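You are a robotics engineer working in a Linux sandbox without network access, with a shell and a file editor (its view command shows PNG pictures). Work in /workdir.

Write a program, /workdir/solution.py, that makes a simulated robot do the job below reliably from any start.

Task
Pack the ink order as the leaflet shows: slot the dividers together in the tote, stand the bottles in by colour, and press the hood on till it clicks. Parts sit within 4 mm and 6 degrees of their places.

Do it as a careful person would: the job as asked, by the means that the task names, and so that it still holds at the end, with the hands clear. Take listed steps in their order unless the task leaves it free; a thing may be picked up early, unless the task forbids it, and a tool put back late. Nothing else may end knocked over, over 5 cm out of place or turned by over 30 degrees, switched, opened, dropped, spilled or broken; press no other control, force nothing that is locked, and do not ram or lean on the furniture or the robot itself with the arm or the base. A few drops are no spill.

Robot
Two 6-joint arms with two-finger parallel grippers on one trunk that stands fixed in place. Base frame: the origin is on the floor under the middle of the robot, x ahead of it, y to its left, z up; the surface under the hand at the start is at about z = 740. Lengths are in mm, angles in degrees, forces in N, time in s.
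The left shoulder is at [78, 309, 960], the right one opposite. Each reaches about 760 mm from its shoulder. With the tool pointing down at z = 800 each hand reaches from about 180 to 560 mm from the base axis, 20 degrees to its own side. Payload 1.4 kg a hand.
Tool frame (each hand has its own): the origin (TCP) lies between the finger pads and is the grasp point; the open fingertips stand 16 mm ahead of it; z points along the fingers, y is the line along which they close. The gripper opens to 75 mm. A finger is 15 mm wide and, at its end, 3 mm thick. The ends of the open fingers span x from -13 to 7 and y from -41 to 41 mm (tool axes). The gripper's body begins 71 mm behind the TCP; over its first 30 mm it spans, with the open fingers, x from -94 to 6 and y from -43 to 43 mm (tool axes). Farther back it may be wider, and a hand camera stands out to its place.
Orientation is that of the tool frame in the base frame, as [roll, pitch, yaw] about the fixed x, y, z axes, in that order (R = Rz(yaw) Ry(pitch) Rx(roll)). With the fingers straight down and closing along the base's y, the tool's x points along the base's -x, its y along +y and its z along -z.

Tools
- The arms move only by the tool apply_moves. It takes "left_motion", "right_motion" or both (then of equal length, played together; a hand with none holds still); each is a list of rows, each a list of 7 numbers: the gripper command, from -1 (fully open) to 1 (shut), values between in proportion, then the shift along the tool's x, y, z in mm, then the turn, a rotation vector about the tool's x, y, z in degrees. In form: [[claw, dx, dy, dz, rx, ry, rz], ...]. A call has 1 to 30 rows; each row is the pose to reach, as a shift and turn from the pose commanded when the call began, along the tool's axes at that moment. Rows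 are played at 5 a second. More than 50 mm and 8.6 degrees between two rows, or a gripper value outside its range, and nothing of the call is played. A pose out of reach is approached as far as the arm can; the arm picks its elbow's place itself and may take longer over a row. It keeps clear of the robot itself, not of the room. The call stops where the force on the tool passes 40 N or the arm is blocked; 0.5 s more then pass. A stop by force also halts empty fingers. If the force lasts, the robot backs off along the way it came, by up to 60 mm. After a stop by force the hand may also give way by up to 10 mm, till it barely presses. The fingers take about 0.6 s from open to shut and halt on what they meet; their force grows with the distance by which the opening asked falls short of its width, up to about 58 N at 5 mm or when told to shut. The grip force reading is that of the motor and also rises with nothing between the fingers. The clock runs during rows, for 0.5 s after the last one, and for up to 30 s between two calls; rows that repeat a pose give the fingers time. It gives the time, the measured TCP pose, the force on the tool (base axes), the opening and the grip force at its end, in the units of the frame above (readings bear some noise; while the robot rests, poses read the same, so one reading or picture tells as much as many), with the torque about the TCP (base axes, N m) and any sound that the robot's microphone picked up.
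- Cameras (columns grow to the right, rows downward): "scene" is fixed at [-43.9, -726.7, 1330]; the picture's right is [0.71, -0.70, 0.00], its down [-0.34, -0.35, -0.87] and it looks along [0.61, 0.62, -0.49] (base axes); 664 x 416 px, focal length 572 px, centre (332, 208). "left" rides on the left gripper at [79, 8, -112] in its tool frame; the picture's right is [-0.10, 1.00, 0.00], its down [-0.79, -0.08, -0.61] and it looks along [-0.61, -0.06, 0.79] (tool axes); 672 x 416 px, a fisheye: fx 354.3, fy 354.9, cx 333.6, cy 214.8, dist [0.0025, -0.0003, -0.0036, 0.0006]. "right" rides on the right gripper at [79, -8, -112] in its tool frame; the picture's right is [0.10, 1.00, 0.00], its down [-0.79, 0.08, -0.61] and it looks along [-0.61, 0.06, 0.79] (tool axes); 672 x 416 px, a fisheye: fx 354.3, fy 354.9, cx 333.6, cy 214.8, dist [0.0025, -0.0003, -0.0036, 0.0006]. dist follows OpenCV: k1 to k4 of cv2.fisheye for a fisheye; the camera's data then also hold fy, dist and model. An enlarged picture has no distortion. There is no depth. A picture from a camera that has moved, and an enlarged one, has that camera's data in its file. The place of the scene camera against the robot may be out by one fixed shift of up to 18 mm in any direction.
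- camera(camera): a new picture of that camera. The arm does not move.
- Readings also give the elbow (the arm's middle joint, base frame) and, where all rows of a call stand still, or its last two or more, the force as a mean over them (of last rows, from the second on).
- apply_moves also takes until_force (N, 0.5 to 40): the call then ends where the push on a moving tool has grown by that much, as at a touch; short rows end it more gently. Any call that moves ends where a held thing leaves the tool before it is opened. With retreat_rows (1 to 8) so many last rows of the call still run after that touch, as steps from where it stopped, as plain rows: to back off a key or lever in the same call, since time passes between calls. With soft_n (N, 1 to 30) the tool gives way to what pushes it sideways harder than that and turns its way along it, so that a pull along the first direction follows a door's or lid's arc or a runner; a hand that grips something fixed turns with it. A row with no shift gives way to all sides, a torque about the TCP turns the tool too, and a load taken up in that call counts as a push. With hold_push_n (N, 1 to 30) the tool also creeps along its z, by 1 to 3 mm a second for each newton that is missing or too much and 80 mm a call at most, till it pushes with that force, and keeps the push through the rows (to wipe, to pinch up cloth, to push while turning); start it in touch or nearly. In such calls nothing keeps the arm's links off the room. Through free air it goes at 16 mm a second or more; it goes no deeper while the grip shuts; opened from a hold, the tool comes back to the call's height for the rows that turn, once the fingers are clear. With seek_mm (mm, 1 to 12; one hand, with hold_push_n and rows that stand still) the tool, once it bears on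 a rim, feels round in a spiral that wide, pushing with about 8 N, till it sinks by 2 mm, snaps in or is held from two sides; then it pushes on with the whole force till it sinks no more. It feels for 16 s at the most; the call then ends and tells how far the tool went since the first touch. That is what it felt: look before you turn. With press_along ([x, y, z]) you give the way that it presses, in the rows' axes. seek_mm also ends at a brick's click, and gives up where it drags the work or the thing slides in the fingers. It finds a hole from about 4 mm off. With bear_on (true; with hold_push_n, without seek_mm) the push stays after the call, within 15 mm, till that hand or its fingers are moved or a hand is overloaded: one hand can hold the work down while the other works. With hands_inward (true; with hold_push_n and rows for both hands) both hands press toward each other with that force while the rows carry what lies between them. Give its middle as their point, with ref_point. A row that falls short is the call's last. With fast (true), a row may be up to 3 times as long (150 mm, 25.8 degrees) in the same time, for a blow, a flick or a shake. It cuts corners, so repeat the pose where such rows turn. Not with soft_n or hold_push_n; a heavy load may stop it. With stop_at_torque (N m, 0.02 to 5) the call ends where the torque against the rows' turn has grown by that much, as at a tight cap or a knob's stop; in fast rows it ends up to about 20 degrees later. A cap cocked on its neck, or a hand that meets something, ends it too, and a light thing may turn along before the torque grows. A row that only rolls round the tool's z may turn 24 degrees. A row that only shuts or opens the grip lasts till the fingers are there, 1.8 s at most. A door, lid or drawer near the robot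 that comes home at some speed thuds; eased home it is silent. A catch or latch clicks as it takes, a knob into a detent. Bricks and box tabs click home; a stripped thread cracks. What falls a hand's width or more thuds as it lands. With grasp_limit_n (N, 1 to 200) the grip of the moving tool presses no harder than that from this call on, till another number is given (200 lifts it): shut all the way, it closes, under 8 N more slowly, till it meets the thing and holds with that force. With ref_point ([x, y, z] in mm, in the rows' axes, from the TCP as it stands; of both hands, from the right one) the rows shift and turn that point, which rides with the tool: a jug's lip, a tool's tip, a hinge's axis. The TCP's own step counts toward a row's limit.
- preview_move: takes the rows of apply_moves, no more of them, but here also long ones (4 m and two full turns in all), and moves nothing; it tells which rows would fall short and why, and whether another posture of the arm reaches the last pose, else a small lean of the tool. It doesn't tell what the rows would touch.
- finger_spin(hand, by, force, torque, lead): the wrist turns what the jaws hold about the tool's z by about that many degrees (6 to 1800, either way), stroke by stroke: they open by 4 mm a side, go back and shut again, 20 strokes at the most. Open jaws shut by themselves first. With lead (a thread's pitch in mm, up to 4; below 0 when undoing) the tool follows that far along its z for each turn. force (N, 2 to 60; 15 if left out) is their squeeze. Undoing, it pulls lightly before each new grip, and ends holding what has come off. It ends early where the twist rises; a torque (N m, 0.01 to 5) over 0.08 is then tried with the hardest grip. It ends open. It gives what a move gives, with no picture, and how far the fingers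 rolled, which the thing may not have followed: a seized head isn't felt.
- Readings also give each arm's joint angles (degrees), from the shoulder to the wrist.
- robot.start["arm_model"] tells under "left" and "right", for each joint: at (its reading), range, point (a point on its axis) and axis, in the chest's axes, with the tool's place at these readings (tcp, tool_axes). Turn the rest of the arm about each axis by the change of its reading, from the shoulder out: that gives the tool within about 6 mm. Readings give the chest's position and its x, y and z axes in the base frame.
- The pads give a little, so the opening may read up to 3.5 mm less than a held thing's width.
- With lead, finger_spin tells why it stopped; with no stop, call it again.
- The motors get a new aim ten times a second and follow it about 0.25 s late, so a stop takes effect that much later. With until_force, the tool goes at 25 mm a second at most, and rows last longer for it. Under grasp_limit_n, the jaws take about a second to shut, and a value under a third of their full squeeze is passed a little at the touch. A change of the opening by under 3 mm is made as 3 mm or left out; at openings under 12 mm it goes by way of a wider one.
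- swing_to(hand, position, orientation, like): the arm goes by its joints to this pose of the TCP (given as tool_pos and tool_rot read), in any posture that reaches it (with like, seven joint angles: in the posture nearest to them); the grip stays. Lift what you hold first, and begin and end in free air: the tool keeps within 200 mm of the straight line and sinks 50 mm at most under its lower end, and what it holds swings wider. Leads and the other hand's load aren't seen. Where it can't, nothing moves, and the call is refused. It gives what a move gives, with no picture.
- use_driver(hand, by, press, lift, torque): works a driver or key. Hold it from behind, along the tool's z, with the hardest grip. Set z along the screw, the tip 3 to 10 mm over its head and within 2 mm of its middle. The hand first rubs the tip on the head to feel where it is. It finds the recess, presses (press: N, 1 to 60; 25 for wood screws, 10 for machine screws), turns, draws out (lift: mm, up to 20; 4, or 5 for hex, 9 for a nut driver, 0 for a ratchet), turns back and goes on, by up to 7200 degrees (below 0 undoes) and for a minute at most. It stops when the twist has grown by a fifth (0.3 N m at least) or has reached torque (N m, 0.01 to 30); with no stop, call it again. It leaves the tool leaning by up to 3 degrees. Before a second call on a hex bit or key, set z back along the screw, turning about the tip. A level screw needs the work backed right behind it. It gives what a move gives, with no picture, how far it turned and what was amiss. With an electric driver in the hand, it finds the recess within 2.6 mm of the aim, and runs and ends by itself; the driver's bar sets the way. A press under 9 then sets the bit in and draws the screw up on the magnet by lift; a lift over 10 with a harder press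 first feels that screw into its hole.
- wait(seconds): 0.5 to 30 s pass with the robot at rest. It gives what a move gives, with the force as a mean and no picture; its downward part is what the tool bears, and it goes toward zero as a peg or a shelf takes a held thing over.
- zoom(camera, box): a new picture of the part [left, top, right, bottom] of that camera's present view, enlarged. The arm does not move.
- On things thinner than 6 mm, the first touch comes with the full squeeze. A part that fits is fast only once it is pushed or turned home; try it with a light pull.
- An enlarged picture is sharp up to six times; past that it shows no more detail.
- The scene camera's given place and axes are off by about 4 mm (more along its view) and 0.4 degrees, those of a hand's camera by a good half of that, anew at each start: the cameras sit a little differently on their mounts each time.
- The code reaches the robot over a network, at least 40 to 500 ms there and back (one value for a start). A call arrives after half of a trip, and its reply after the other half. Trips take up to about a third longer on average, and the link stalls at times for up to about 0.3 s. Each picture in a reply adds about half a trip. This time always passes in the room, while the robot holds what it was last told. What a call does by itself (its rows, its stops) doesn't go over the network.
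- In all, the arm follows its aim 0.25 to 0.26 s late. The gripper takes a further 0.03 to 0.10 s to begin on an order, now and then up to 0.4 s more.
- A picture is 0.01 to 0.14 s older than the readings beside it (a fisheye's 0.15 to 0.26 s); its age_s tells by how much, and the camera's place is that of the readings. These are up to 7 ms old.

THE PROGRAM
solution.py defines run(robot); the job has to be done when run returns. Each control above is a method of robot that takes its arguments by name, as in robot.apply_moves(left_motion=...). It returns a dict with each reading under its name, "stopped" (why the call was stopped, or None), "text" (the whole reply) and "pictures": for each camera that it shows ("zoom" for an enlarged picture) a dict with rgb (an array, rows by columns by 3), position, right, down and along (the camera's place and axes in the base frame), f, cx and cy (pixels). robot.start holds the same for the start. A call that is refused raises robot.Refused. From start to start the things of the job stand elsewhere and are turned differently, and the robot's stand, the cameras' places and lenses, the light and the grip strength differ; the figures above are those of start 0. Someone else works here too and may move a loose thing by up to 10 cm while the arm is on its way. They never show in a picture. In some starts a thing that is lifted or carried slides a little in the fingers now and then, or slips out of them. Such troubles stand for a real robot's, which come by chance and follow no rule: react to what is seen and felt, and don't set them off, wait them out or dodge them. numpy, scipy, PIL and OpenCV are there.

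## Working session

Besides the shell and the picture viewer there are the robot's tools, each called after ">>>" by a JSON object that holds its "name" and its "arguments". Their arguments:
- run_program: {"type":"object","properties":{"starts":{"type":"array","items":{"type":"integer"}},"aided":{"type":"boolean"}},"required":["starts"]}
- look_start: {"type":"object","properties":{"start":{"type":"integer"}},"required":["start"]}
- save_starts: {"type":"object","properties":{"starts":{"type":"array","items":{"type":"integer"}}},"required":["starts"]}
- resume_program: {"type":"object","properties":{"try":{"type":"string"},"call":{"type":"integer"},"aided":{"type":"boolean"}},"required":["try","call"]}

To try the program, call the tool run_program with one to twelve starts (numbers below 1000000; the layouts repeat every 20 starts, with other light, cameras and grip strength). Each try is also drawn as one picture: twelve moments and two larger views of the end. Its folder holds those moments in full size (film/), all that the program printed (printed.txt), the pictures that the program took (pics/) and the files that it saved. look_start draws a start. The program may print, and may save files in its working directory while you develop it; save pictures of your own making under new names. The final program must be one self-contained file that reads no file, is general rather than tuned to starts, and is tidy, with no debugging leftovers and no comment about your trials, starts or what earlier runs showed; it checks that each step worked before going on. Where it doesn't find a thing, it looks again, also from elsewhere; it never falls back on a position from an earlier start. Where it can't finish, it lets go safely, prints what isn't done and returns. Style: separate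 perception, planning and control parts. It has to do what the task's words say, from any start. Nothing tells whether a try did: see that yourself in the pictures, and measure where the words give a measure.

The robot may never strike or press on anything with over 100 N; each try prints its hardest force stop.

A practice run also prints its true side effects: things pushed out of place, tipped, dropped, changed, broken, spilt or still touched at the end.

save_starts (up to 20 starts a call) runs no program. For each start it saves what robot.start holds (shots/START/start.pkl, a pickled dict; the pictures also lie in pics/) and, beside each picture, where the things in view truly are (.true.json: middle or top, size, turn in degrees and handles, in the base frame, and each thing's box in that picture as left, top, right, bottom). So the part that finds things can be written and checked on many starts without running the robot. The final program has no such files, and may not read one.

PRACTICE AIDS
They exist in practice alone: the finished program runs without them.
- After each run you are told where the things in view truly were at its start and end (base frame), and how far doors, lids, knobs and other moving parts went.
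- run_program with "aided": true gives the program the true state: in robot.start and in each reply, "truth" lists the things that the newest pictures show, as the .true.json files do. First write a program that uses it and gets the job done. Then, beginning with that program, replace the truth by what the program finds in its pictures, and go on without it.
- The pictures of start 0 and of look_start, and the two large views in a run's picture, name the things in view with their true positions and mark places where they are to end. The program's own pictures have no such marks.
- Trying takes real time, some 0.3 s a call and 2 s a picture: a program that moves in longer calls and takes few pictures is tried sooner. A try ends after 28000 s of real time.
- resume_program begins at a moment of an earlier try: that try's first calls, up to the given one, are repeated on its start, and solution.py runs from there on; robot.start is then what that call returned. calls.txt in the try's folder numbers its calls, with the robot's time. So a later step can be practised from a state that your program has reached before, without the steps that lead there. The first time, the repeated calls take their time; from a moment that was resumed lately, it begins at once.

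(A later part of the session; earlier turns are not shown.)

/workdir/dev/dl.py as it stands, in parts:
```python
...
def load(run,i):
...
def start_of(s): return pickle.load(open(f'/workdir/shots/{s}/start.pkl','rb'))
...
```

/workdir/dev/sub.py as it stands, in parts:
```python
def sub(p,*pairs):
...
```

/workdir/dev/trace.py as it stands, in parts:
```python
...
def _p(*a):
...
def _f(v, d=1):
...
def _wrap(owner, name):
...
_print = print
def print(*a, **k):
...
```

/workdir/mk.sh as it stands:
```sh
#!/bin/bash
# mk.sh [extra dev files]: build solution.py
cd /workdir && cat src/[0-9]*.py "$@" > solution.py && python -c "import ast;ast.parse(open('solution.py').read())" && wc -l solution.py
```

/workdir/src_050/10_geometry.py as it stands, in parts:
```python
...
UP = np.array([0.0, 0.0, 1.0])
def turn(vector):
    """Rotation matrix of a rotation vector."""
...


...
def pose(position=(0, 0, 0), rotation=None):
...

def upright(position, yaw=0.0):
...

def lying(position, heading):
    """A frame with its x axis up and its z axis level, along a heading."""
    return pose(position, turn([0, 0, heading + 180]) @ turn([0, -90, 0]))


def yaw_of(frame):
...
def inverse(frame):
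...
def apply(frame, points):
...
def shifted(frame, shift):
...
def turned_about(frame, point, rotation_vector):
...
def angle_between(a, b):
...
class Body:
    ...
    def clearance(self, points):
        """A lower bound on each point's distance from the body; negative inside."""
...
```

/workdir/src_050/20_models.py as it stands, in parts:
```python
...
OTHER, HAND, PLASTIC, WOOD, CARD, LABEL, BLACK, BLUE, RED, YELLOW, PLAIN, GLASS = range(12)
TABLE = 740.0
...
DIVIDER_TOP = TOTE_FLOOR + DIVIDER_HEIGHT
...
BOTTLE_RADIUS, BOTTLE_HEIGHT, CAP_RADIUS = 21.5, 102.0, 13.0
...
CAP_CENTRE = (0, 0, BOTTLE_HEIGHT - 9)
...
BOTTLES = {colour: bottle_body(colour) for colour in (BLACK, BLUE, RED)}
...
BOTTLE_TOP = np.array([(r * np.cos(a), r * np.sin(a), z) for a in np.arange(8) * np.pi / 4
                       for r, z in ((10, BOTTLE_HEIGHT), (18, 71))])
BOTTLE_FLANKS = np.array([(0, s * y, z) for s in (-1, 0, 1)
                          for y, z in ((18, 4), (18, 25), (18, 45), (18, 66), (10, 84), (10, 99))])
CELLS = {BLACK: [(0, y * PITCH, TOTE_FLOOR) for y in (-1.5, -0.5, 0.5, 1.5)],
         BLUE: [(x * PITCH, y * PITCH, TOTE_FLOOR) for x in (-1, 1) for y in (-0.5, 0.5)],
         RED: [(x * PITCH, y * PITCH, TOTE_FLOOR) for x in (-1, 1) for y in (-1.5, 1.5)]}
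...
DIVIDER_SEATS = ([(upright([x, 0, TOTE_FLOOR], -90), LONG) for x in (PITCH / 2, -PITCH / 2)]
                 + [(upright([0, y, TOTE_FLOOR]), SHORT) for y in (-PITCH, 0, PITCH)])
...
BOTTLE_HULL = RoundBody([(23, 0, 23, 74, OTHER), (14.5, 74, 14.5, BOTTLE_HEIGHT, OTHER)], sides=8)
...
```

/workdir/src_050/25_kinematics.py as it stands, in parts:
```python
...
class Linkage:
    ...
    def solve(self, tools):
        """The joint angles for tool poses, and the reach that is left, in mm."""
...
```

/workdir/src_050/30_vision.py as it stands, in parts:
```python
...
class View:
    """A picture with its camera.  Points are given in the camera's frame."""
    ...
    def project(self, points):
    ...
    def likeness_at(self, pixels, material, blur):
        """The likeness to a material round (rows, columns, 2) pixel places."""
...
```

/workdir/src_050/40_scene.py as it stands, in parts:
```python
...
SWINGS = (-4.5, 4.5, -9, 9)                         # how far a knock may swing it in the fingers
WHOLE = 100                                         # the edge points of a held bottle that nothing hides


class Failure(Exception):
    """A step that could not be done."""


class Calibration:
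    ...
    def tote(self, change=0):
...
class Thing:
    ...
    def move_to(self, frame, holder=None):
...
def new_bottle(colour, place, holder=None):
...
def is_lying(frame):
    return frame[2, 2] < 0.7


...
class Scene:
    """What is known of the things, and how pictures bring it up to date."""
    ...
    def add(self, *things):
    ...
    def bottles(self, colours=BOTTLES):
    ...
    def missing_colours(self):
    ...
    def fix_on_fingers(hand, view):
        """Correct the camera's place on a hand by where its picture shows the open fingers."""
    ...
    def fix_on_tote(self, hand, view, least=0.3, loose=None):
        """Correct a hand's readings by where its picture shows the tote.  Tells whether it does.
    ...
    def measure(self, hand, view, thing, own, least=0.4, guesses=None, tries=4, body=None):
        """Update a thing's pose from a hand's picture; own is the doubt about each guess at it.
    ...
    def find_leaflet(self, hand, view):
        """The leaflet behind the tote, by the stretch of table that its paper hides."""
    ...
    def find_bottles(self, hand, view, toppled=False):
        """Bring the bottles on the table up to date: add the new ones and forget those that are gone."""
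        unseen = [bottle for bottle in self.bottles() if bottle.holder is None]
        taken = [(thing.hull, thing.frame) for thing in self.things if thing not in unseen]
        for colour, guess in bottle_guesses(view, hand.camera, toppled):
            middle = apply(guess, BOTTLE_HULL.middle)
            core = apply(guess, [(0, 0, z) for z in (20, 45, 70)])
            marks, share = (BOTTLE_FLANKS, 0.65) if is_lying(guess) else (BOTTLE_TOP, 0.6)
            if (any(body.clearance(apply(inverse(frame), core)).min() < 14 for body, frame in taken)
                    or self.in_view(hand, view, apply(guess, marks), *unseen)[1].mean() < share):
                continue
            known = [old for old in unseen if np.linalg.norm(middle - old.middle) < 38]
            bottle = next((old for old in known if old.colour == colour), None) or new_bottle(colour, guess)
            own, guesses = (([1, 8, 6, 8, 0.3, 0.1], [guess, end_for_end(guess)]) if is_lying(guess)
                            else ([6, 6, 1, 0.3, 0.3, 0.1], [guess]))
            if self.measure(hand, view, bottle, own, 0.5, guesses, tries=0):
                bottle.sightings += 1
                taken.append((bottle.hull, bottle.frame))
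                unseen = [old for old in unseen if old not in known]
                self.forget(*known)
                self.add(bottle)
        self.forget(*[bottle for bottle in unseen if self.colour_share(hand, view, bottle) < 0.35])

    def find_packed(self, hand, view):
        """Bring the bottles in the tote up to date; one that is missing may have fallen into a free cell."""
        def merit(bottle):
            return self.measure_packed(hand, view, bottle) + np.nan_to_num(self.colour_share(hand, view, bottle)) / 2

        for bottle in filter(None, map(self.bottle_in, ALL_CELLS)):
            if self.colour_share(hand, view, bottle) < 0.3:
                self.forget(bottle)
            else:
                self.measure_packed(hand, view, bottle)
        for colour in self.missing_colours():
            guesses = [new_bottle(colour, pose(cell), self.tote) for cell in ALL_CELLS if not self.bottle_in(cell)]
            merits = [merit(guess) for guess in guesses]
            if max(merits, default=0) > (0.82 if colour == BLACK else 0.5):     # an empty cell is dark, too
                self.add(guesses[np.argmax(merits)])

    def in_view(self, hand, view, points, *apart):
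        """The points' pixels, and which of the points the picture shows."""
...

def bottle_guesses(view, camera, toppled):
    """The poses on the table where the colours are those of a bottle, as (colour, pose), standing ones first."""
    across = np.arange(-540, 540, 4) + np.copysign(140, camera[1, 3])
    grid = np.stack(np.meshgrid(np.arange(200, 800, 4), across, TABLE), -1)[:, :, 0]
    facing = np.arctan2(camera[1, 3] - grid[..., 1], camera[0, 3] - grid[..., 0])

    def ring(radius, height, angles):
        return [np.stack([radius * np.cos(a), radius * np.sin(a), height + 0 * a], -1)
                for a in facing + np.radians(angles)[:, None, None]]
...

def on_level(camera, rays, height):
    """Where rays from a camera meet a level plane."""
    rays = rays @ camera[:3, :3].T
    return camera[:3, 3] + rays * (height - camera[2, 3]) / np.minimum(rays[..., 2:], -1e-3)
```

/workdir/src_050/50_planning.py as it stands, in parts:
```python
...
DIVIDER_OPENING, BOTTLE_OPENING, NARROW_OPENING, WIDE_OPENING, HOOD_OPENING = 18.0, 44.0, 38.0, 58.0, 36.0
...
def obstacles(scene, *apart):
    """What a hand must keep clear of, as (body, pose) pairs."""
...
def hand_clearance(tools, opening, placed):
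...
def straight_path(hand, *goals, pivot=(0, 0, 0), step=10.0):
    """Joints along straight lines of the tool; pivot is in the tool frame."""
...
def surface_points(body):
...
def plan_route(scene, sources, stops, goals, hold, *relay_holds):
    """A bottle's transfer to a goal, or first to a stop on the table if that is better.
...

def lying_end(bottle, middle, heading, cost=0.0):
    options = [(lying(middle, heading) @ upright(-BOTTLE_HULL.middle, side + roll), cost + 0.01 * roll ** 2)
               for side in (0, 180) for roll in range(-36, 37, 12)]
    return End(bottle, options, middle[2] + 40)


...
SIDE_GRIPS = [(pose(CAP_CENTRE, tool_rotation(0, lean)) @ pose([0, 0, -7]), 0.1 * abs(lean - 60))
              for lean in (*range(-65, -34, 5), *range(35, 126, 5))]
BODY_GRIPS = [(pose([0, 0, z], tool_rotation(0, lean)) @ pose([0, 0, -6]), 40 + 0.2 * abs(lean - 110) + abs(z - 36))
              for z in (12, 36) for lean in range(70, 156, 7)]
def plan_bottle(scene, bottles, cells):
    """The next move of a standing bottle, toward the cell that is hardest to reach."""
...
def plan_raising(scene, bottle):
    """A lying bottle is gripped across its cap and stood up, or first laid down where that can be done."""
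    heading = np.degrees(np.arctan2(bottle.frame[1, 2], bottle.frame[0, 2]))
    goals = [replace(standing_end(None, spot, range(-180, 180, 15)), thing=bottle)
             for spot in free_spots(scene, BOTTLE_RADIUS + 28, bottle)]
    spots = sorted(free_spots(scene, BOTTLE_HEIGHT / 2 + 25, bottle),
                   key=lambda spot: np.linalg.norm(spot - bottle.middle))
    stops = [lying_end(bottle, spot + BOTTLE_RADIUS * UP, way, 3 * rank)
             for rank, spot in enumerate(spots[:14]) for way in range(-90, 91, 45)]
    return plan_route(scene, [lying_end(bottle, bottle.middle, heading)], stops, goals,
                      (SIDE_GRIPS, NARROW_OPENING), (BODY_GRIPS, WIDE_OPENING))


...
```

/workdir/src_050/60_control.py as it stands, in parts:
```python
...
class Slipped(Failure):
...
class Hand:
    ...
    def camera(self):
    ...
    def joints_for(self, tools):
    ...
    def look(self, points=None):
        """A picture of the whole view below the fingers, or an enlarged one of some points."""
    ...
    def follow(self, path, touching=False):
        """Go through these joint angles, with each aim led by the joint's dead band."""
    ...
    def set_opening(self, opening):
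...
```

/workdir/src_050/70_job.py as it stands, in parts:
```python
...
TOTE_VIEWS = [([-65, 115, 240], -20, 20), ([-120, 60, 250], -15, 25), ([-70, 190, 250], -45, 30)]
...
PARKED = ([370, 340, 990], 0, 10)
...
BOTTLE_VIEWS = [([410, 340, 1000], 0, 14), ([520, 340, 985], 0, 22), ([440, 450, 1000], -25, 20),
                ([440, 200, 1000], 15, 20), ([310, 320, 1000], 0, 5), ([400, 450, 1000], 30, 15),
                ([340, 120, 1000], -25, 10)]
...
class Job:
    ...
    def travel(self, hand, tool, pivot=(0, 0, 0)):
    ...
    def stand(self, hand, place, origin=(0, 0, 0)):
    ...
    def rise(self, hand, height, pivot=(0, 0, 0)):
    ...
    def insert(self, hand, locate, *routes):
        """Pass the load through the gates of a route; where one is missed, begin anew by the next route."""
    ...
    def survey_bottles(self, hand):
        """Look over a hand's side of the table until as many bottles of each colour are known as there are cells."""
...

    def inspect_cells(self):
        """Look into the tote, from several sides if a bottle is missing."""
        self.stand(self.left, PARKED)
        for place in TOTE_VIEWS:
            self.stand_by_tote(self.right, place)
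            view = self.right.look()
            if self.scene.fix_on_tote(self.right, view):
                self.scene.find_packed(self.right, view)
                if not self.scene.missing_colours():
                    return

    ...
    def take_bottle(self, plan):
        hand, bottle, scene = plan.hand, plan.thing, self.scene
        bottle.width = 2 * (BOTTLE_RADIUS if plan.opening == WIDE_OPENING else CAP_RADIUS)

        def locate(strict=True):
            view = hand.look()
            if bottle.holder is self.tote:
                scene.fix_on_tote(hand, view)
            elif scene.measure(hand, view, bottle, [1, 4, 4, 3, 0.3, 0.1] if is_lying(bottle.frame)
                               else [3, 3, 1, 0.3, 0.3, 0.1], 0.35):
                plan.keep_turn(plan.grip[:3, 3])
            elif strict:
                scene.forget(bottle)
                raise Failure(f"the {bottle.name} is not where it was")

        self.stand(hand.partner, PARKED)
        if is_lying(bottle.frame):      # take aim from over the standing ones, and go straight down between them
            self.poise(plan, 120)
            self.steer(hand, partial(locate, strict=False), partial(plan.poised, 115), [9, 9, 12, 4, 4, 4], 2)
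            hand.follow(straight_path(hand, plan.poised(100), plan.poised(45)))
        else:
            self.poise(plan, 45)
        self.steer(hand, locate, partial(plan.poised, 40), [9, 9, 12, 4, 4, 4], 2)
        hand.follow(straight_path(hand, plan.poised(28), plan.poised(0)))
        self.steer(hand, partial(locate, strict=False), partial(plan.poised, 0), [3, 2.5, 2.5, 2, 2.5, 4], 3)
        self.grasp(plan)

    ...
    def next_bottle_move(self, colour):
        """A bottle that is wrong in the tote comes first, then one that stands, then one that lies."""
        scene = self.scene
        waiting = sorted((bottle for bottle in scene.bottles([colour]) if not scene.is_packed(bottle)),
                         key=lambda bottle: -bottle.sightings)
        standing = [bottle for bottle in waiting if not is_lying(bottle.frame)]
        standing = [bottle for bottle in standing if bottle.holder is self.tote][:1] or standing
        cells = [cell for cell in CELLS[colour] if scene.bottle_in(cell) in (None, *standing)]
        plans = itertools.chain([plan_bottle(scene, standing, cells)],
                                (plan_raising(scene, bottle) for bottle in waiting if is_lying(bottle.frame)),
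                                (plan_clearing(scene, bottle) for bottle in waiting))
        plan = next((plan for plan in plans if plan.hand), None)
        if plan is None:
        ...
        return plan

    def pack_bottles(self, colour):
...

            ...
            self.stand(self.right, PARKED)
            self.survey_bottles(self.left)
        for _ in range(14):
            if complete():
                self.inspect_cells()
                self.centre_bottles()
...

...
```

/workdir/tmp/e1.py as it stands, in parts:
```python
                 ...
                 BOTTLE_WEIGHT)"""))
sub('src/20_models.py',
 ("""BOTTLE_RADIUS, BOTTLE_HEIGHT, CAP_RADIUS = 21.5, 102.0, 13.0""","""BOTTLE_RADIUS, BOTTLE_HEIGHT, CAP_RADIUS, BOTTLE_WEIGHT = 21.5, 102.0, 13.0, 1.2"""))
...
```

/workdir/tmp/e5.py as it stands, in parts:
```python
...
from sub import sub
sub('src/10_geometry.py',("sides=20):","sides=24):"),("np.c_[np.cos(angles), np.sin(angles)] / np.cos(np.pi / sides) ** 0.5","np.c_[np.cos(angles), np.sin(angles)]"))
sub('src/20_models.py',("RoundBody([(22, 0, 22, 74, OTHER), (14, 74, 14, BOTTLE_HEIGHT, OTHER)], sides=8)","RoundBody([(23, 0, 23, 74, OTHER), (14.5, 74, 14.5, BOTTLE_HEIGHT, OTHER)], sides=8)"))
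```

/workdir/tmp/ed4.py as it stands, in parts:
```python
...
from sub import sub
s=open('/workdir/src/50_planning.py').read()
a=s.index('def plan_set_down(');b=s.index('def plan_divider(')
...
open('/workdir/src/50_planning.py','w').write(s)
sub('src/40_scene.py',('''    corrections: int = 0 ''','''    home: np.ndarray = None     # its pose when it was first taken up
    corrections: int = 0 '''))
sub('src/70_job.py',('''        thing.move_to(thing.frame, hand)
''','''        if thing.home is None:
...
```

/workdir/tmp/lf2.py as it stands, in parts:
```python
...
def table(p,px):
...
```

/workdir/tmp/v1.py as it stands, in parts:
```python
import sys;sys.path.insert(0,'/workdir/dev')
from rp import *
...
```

```bash
cd /workdir && export OMP_NUM_THREADS=1 && cat > tmp/e.py <<'E'
import sys;sys.path.insert(0,'/workdir/dev')
from sub import sub
sub('src/10_geometry.py',('''def lying(position, heading):
    """A frame with its x axis up and its z axis level, along a heading."""
    return pose(position, turn([0, 0, heading + 180]) @ turn([0, -90, 0]))
''','''def lying(position, heading, slope=0.0):
    """A frame with its x axis up and its z axis level, along a heading, or raised from there by a slope."""
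    return pose(position, turn([0, 0, heading + 180]) @ turn([0, slope - 90, 0]))
'''))
sub('src/20_models.py',('''BOTTLE_FLANKS =''','''BOTTLE_CORE = np.array([(0, 0, z) for z in (20, 45, 70)])
BOTTLE_FLANKS ='''))
sub('src/40_scene.py',
('''WHOLE = 100                                         # the edge points of a held bottle that nothing hides
''','''WHOLE = 100                                         # the edge points of a held bottle that nothing hides
# How a toppled bottle may rest: the slope of its axis, and the height of its lowest point over the table.
FLAT = (0, 0)
PROPPED = [(-45, 0), (-22, 0), (18, 0), (35, 0), (55, 0), (0, DIVIDER_TOP), (25, DIVIDER_TOP - 8),
           (55, DIVIDER_TOP - 16), (-25, DIVIDER_TOP - 8)]
'''),
('''    return frame[2, 2] < 0.7
''','''    return frame[2, 2] < 0.93


def is_propped(frame):
    """Whether a toppled bottle leans or lies on something else than the table."""
    return is_lying(frame) and apply(frame, BOTTLE_HULL.middle)[2] > TABLE + BOTTLE_RADIUS + 8
'''),
('''        for colour, guess in bottle_guesses(view, hand.camera, toppled):
            middle = apply(guess, BOTTLE_HULL.middle)
            core = apply(guess, [(0, 0, z) for z in (20, 45, 70)])
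''','''        found = bottle_guesses(view, hand.camera, BOTTLES)
        for colour, guess in found + (bottle_guesses(view, hand.camera, BOTTLES, FLAT) if toppled else []):
            middle, core = apply(guess, BOTTLE_HULL.middle), apply(guess, BOTTLE_CORE)
'''),
('''    def find_packed(self, hand, view):
''','''    def find_propped(self, hand, view, colour):
        """The bottle that a picture shows best to lean or lie on other things, if any."""
        def possible(frame):
            gap = min(thing.body.clearance(apply(inverse(thing.frame) @ frame, BOTTLE_CORE)).min()
                      for thing in (*self.things, self.leaflet))
            return 8 < gap < 45 and self.in_view(hand, view, apply(frame, BOTTLE_FLANKS))[1].mean() > 0.65

        guesses, bottle = [], new_bottle(colour, np.eye(4))
        for rest in PROPPED:
            frames = (frame for _, frame in bottle_guesses(view, hand.camera, [colour], rest))
            guesses += itertools.islice(filter(possible, frames), 2)
        guesses += list(map(end_for_end, guesses))
        if guesses and self.measure(hand, view, bottle, [8, 8, 8, 8, 10, 0.1], 0.5, guesses, tries=0):
            return bottle
        return None

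    def find_packed(self, hand, view):
'''))
s=open('src/40_scene.py').read()
a=s.index('def bottle_guesses');b=s.index('def on_level')
s=s[:a]+'''def bottle_guesses(view, camera, colours, rest=None):
    """The likeliest (colour, pose) pairs, by a picture's colours, of bottles that stand or else rest in some way."""
    across = np.arange(-540, 540, 4) + np.copysign(140, camera[1, 3])
    grid = np.stack(np.meshgrid(np.arange(200, 800, 4), across, TABLE), -1)[:, :, 0]
    facing = np.arctan2(camera[1, 3] - grid[..., 1], camera[0, 3] - grid[..., 0])

    def ring(radius, height, angles):
        return [np.stack([radius * np.cos(a), radius * np.sin(a), height + 0 * a], -1)
                for a in facing + np.radians(angles)[:, None, None]]

    def standing():
        return (np.eye(4), [*BOTTLE_TOP, *ring(BOTTLE_RADIUS, 55, [-45, 0, 45])],
                ring(BOTTLE_RADIUS, 44, [-45, 0, 45]) + ring(CAP_RADIUS + 4, BOTTLE_HEIGHT, [130, 180, 230]))

    def toppled(heading, slope, level):
        frame = lying([0, 0, 0], heading, slope)
        frame[2, 3] = level - apply(frame, BOTTLES[BLUE].corners)[:, 2].min()
        coloured = [(5, s * y, z) for y, z in ((12, 8), (14, 62), (8, 78), (7, 96)) for s in (-1, 1)]
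        plain = [(20, 0, 37), (0, 0, 122), *[(0, s * y, z) for y, z in ((34, 60), (23, 98)) for s in (-1, 1)]]
        return frame, apply(frame, coloured), apply(frame, plain)

    patterns = [toppled(heading, *rest) for heading in range(0, 360, 15)] if rest else [standing()]
    scores, found = {colour: [] for colour in colours}, []
    for _, *parts in patterns:
        parts = [[view.project(apply(inverse(camera), grid + point)) for point in part] for part in parts]
        for colour in colours:
            inside, beside = (np.mean([view.likeness_at(pixels, colour, 1.0) for pixels in part], 0) for part in parts)
            scores[colour].append(cv2.GaussianBlur(inside - 0.45 * beside, (0, 0), 0.7) * (inside > 0.6))
    for colour, maps in scores.items():
        score, which = np.max(maps, 0), np.argmax(maps, 0)
        peaks = (score > 0) & (score == cv2.dilate(score, np.ones((7, 7))))
        found += [(merit, colour, shifted(patterns[index][0], spot))
                  for merit, index, spot in zip(score[peaks], which[peaks], grid[peaks])]
    return [item[1:] for item in sorted(found, key=lambda item: -item[0])[:60]]


'''+s[b:]
open('src/40_scene.py','w').write(s)
E
python tmp/e.py && cat > tmp/l1.py <<'E'
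import sys;sys.path.insert(0,'/workdir/dev')
from dl import *
class R: pass
r=R();r.start=start_of(316);job=Job(r);sc=job.scene
d='runs/051_start316'
files=sorted(glob.glob(d+'/pics/*_zoom.png'),key=lambda f:int(f.split('/')[-1].split('_')[0]))
def pic(f):
    p=json.load(open(f[:-4]+'.json'));p['rgb']=cv2.imread(f)[:,:,::-1];return View(p)
def at(v,h):
    h.read=v.camera@inverse(h.stated_mount);h.joints=h.linkage.solve(h.read)[0]
h=job.right;v=pic(files[0]);at(v,h);sc.fix_on_fingers(h,v);print(sc.fix_on_tote(h,v,.48),sc.tote.frame[:3,3]);sc.find_leaflet(h,v)
for dv,(seat,_) in zip(sc.dividers[::-1],DIVIDER_SEATS): dv.place=seat;dv.holder=sc.tote;sc.add(dv)
for c in CELLS[BLACK]: sc.add(new_bottle(BLACK,pose(c),sc.tote))
for c in CELLS[BLUE][1:]: sc.add(new_bottle(BLUE,pose(c),sc.tote))
for f in files[-17:-7]:
    v=pic(f);at(v,h);sc.fix_on_tote(h,v);t=time.time();sc.find_bottles(h,v,True);print('   ',[b.name[:3]+str(b.middle.round()) for b in sc.bottles() if b.holder is None],round(time.time()-t,1))
old=Scene.measure
def m(self,*a,**k):
    s=old(self,*a,**k);m.s=s;return s
Scene.measure=m
ims=[]
for f in files[-17:-7]:
    v=pic(f);at(v,h);ok=sc.fix_on_tote(h,v);t=time.time();m.s=0
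    b=sc.find_propped(h,v,BLUE)
    print(f[-13:-9],ok,round(time.time()-t,1),b and (round(m.s,2),b.middle-sc.tote.frame[:3,3]+[534.5,-9.5,740],apply(b.frame,CAP_CENTRE),b.frame[:3,2]))
E
python tmp/l1.py
```

```text
True [536.06  -3.98 740.  ]
    ['red[ 504. -262.  790.]', 'red[ 496. -425.  790.]', 'red[ 586. -183.  790.]', 'red[ 587. -333.  789.]'] 3.0
    ['red[ 503. -262.  791.]', 'red[ 495. -425.  791.]', 'red[ 585. -184.  790.]', 'red[ 586. -334.  790.]'] 1.9
    ['red[ 585. -184.  790.]', 'red[ 505. -261.  790.]', 'red[ 497. -426.  790.]', 'red[ 588. -332.  789.]'] 4.2
    ['red[ 586. -184.  790.]', 'red[ 497. -425.  789.]', 'red[ 587. -334.  789.]', 'red[ 504. -262.  790.]'] 1.9
    ['red[ 586. -184.  790.]', 'red[ 497. -425.  789.]', 'red[ 589. -333.  788.]', 'red[ 506. -262.  789.]'] 2.8
    ['red[ 586. -184.  790.]', 'red[ 504. -269.  790.]', 'red[ 589. -340.  788.]', 'red[ 498. -433.  790.]', 'red[ 651. -138.  761.]'] 2.9
    ['red[ 498. -433.  790.]', 'red[ 651. -138.  761.]', 'red[ 504. -263.  790.]', 'red[ 588. -335.  789.]', 'red[ 586. -184.  790.]'] 2.7
    ['red[ 498. -433.  790.]', 'red[ 586. -334.  791.]', 'red[ 586. -185.  791.]', 'red[ 503. -263.  792.]'] 2.9
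    ['red[ 498. -433.  790.]', 'red[ 586. -334.  791.]', 'red[ 503. -262.  791.]', 'red[ 586. -185.  790.]'] 3.2
    ['red[ 498. -433.  790.]', 'red[ 501. -263.  792.]', 'red[ 583. -334.  791.]', 'red[ 584. -185.  790.]'] 4.2
1081 True 9.4 (0.73, array([ 493.46, -148.91,  785.4 ]), array([ 485.1 , -112.  ,  812.61]), array([-0.03,  0.76,  0.65]))
1083 True 7.6 (0.7, array([ 492.8 , -149.58,  785.56]), array([ 485.42, -111.64,  811.67]), array([-0.01,  0.78,  0.62]))
1085 True 7.6 (0.76, array([ 494.79, -145.01,  783.04]), array([ 486.35, -108.06,  810.28]), array([-0.04,  0.76,  0.65]))
1087 True 9.7 (0.73, array([ 492.91, -149.89,  786.8 ]), array([ 484.32, -113.3 ,  814.44]), array([-0.04,  0.75,  0.66]))
1089 True 10.2 (0.7, array([ 494.94, -148.96,  784.35]), array([ 486.86, -111.37,  810.9 ]), array([-0.03,  0.77,  0.63]))
1091 False 7.2 None
1093 True 7.6 (0.72, array([ 493.02, -149.9 ,  786.5 ]), array([ 484.13, -112.88,  813.59]), array([-0.04,  0.76,  0.65]))
1095 True 8.6 (0.7, array([ 492.5 , -150.26,  788.78]), array([ 483.51, -113.69,  816.3 ]), array([-0.04,  0.75,  0.66]))
1097 True 11.1 (0.71, array([ 492.44, -149.5 ,  787.8 ]), array([ 483.22, -112.71,  814.98]), array([-0.04,  0.76,  0.65]))
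1099 True 10.9 (0.73, array([ 493.32, -149.04,  784.96]), array([ 485.17, -111.65,  811.49]), array([-0.02,  0.77,  0.63]))
```

```bash
cd /workdir && export OMP_NUM_THREADS=1 && cat > tmp/e.py <<'E'
import sys;sys.path.insert(0,'/workdir/dev')
from sub import sub
sub('src/50_planning.py',
('''def lying_end(bottle, middle, heading, cost=0.0):
    options = [(lying(middle, heading) @ upright(-BOTTLE_HULL.middle, side + roll), cost + 0.01 * roll ** 2)
''','''def lying_end(bottle, middle, heading, slope=0.0, cost=0.0):
    options = [(lying(middle, heading, slope) @ upright(-BOTTLE_HULL.middle, side + roll), cost + 0.01 * roll ** 2)
'''),
('''    heading = np.degrees(np.arctan2(bottle.frame[1, 2], bottle.frame[0, 2]))
''','''    axis = bottle.frame[:3, 2]
    source = lying_end(bottle, bottle.middle, np.degrees(np.arctan2(axis[1], axis[0])), 90 - angle_between(axis, UP))
'''),
('''way, 3 * rank)''','''way, cost=3 * rank)'''),
('''    return plan_route(scene, [lying_end(bottle, bottle.middle, heading)], stops, goals,
                      (SIDE_GRIPS, NARROW_OPENING), (BODY_GRIPS, WIDE_OPENING))
''','''    return plan_route(scene, [source], stops, goals, (SIDE_GRIPS, NARROW_OPENING), (BODY_GRIPS, WIDE_OPENING))
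'''))
sub('src/70_job.py',
('''    def inspect_cells(self):
''','''    def search_propped(self, colour):
        """Look for a bottle that leans or lies on other things, until two pictures agree on one."""
        places = [(place, self.tote.frame[:3, 3]) for place in TOTE_VIEWS] + [(place,) for place in BOTTLE_VIEWS[:4]]
        seen = []
        for hand, place in itertools.product((self.right, self.left), places):
            self.stand(hand.partner, PARKED)
            self.stand(hand, *place)
            view = hand.look()
            self.scene.fix_on_tote(hand, view)
            bottle = self.scene.find_propped(hand, view, colour)
            if bottle:
                seen.append(apply(bottle.frame, BOTTLE_CORE))
                bottle.sightings = sum(np.abs(core - seen[-1]).max() < 9 for core in seen)
                if bottle.sightings > 1:
                    self.scene.add(bottle)
                    return

    def inspect_cells(self):
'''),
('''        def locate(strict=True):
            view = hand.look()
            if bottle.holder is self.tote:
                scene.fix_on_tote(hand, view)
            elif scene.measure(hand, view, bottle, [1, 4, 4, 3, 0.3, 0.1] if is_lying(bottle.frame)
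                               else [3, 3, 1, 0.3, 0.3, 0.1], 0.35):
''','''        own = ([3, 3, 3, 3, 2, 0.1] if is_propped(bottle.frame) else [1, 4, 4, 3, 0.3, 0.1] if is_lying(bottle.frame)
               else [3, 3, 1, 0.3, 0.3, 0.1])

        def locate(strict=True):
            view = hand.look()
            if bottle.holder is self.tote:
                scene.fix_on_tote(hand, view)
            elif scene.measure(hand, view, bottle, own, 0.35):
'''),
('''        bottle.width = 2 * (BOTTLE_RADIUS if plan.opening == WIDE_OPENING else CAP_RADIUS)

''','''        bottle.width = 2 * (BOTTLE_RADIUS if plan.opening == WIDE_OPENING else CAP_RADIUS)
'''),
('''        """A bottle that is wrong in the tote comes first, then one that stands, then one that lies."""''',
 '''        """A propped bottle comes first, then one that is wrong in the tote, one that stands, and one that lies."""'''),
('''        plans = itertools.chain([plan_bottle(scene, standing, cells)],
''','''        plans = itertools.chain((plan_raising(scene, bottle) for bottle in waiting if is_propped(bottle.frame)),
                                [plan_bottle(scene, standing, cells)],
'''),
('''            self.survey_bottles(self.left)
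''','''            self.survey_bottles(self.left)
        if self.setbacks and colour in self.scene.missing_colours():
            self.search_propped(colour)
'''))
E
python tmp/e.py && cat > dev/inject3.py <<'E'

# ---- dev: leave bottles propped against the tote, or let them fall over it ----
_INJ = dict(rng=None, plan={}, count={})
@_wrap(Job, "move_bottle")
def _(old, self, plan):
    hand, b = plan.hand, plan.thing
    if _INJ["rng"] is None:
        rng = _INJ["rng"] = np.random.default_rng(int(abs(hand.robot.start["left_tool_pos"][0] * 977 + hand.robot.start["right_wrist_force"][0] * 1e4)) % 100000)
        kinds = list(rng.permutation(["lean", "lean", "top"]))
        _INJ["plan"] = {c: (int(rng.integers(1, 5)), k) for c, k in zip(BOTTLES, kinds)}
    rng = _INJ["rng"]
    n = _INJ["count"][b.colour] = _INJ["count"].get(b.colour, 0) + 1
    when, kind = _INJ["plan"].get(b.colour, (99, None))
    if n < when or is_lying(b.frame) or b.holder is not None or hand is not self.right:
        return old(self, plan)
    del _INJ["plan"][b.colour]
    self.take_bottle(plan)
    self.rise(hand, BOTTLE_HEIGHT + 15, hand.load.place[:3, 3])
    for _ in range(400):
        if kind == "top":
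            goal = self.tote.frame @ upright([rng.uniform(-70, 70), rng.uniform(-105, 60), rng.uniform(118, 135)], yaw_of(b.frame) + rng.uniform(-20, 20))
        else:
            d = rng.uniform(52, 88); side = rng.choice(3, p=[.6, .3, .1])
            spot, to = [([rng.uniform(-75, 70), -102.5 - d], 90), ([-77.5 - d, rng.uniform(-90, 60)], 0), ([77.5 + d, rng.uniform(-100, -40)], 180)][side]
            h = np.radians(to + rng.uniform(-25, 25)); foot = apply(self.tote.frame, [*spot, 15])
            goal = turned_about(upright(foot, rng.uniform(-90, 90)), foot, 35 * np.cross(UP, [np.cos(h), np.sin(h), 0]))
        tool = goal @ inverse(b.place); up = shifted(tool, 60 * UP if kind == "lean" else 0 * UP)
        if min(hand.joints_for([tool, up])[1]) > 3 and hand_clearance([tool, up], 50, obstacles(self.scene, b)).min() > 8 and clearance([goal], surface_points(b.hull), obstacles(self.scene, b))[0] > 0.5:
            break
    else:
        kind = "nowhere"; tool = up = hand.frame
    _p("!! inject", b.name, kind, _f((inverse(self.tote.frame) @ goal)[:3, 3], 0)); _print("inject", b.name, kind)
    self.travel(hand, up, b.place[:3, 3])
    if kind == "lean": hand.follow(straight_path(hand, tool, step=5), touching=True)
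    hand.load = None; b.move_to(b.frame); hand.set_opening(50)
    self.rise(hand, 70)
    raise Slipped(b)
@_wrap(Scene, "find_propped")
def _(old, self, *a):
    r = old(self, *a); _p("  propped", r and (_f(r.middle, 0), _f(r.frame[:3, 2], 2))); return r
@_wrap(Job, "steps")
def _(old, self):
    return old(self)[:-1]
ATTEMPTS = 6
E
./mk.sh dev/trace.py dev/inject3.py && awk 'length>120' src/*.py | wc -l && git diff --no-index --stat src_050 src | tail -6
```

```text
2657 solution.py
0
bash: git: command not found
```

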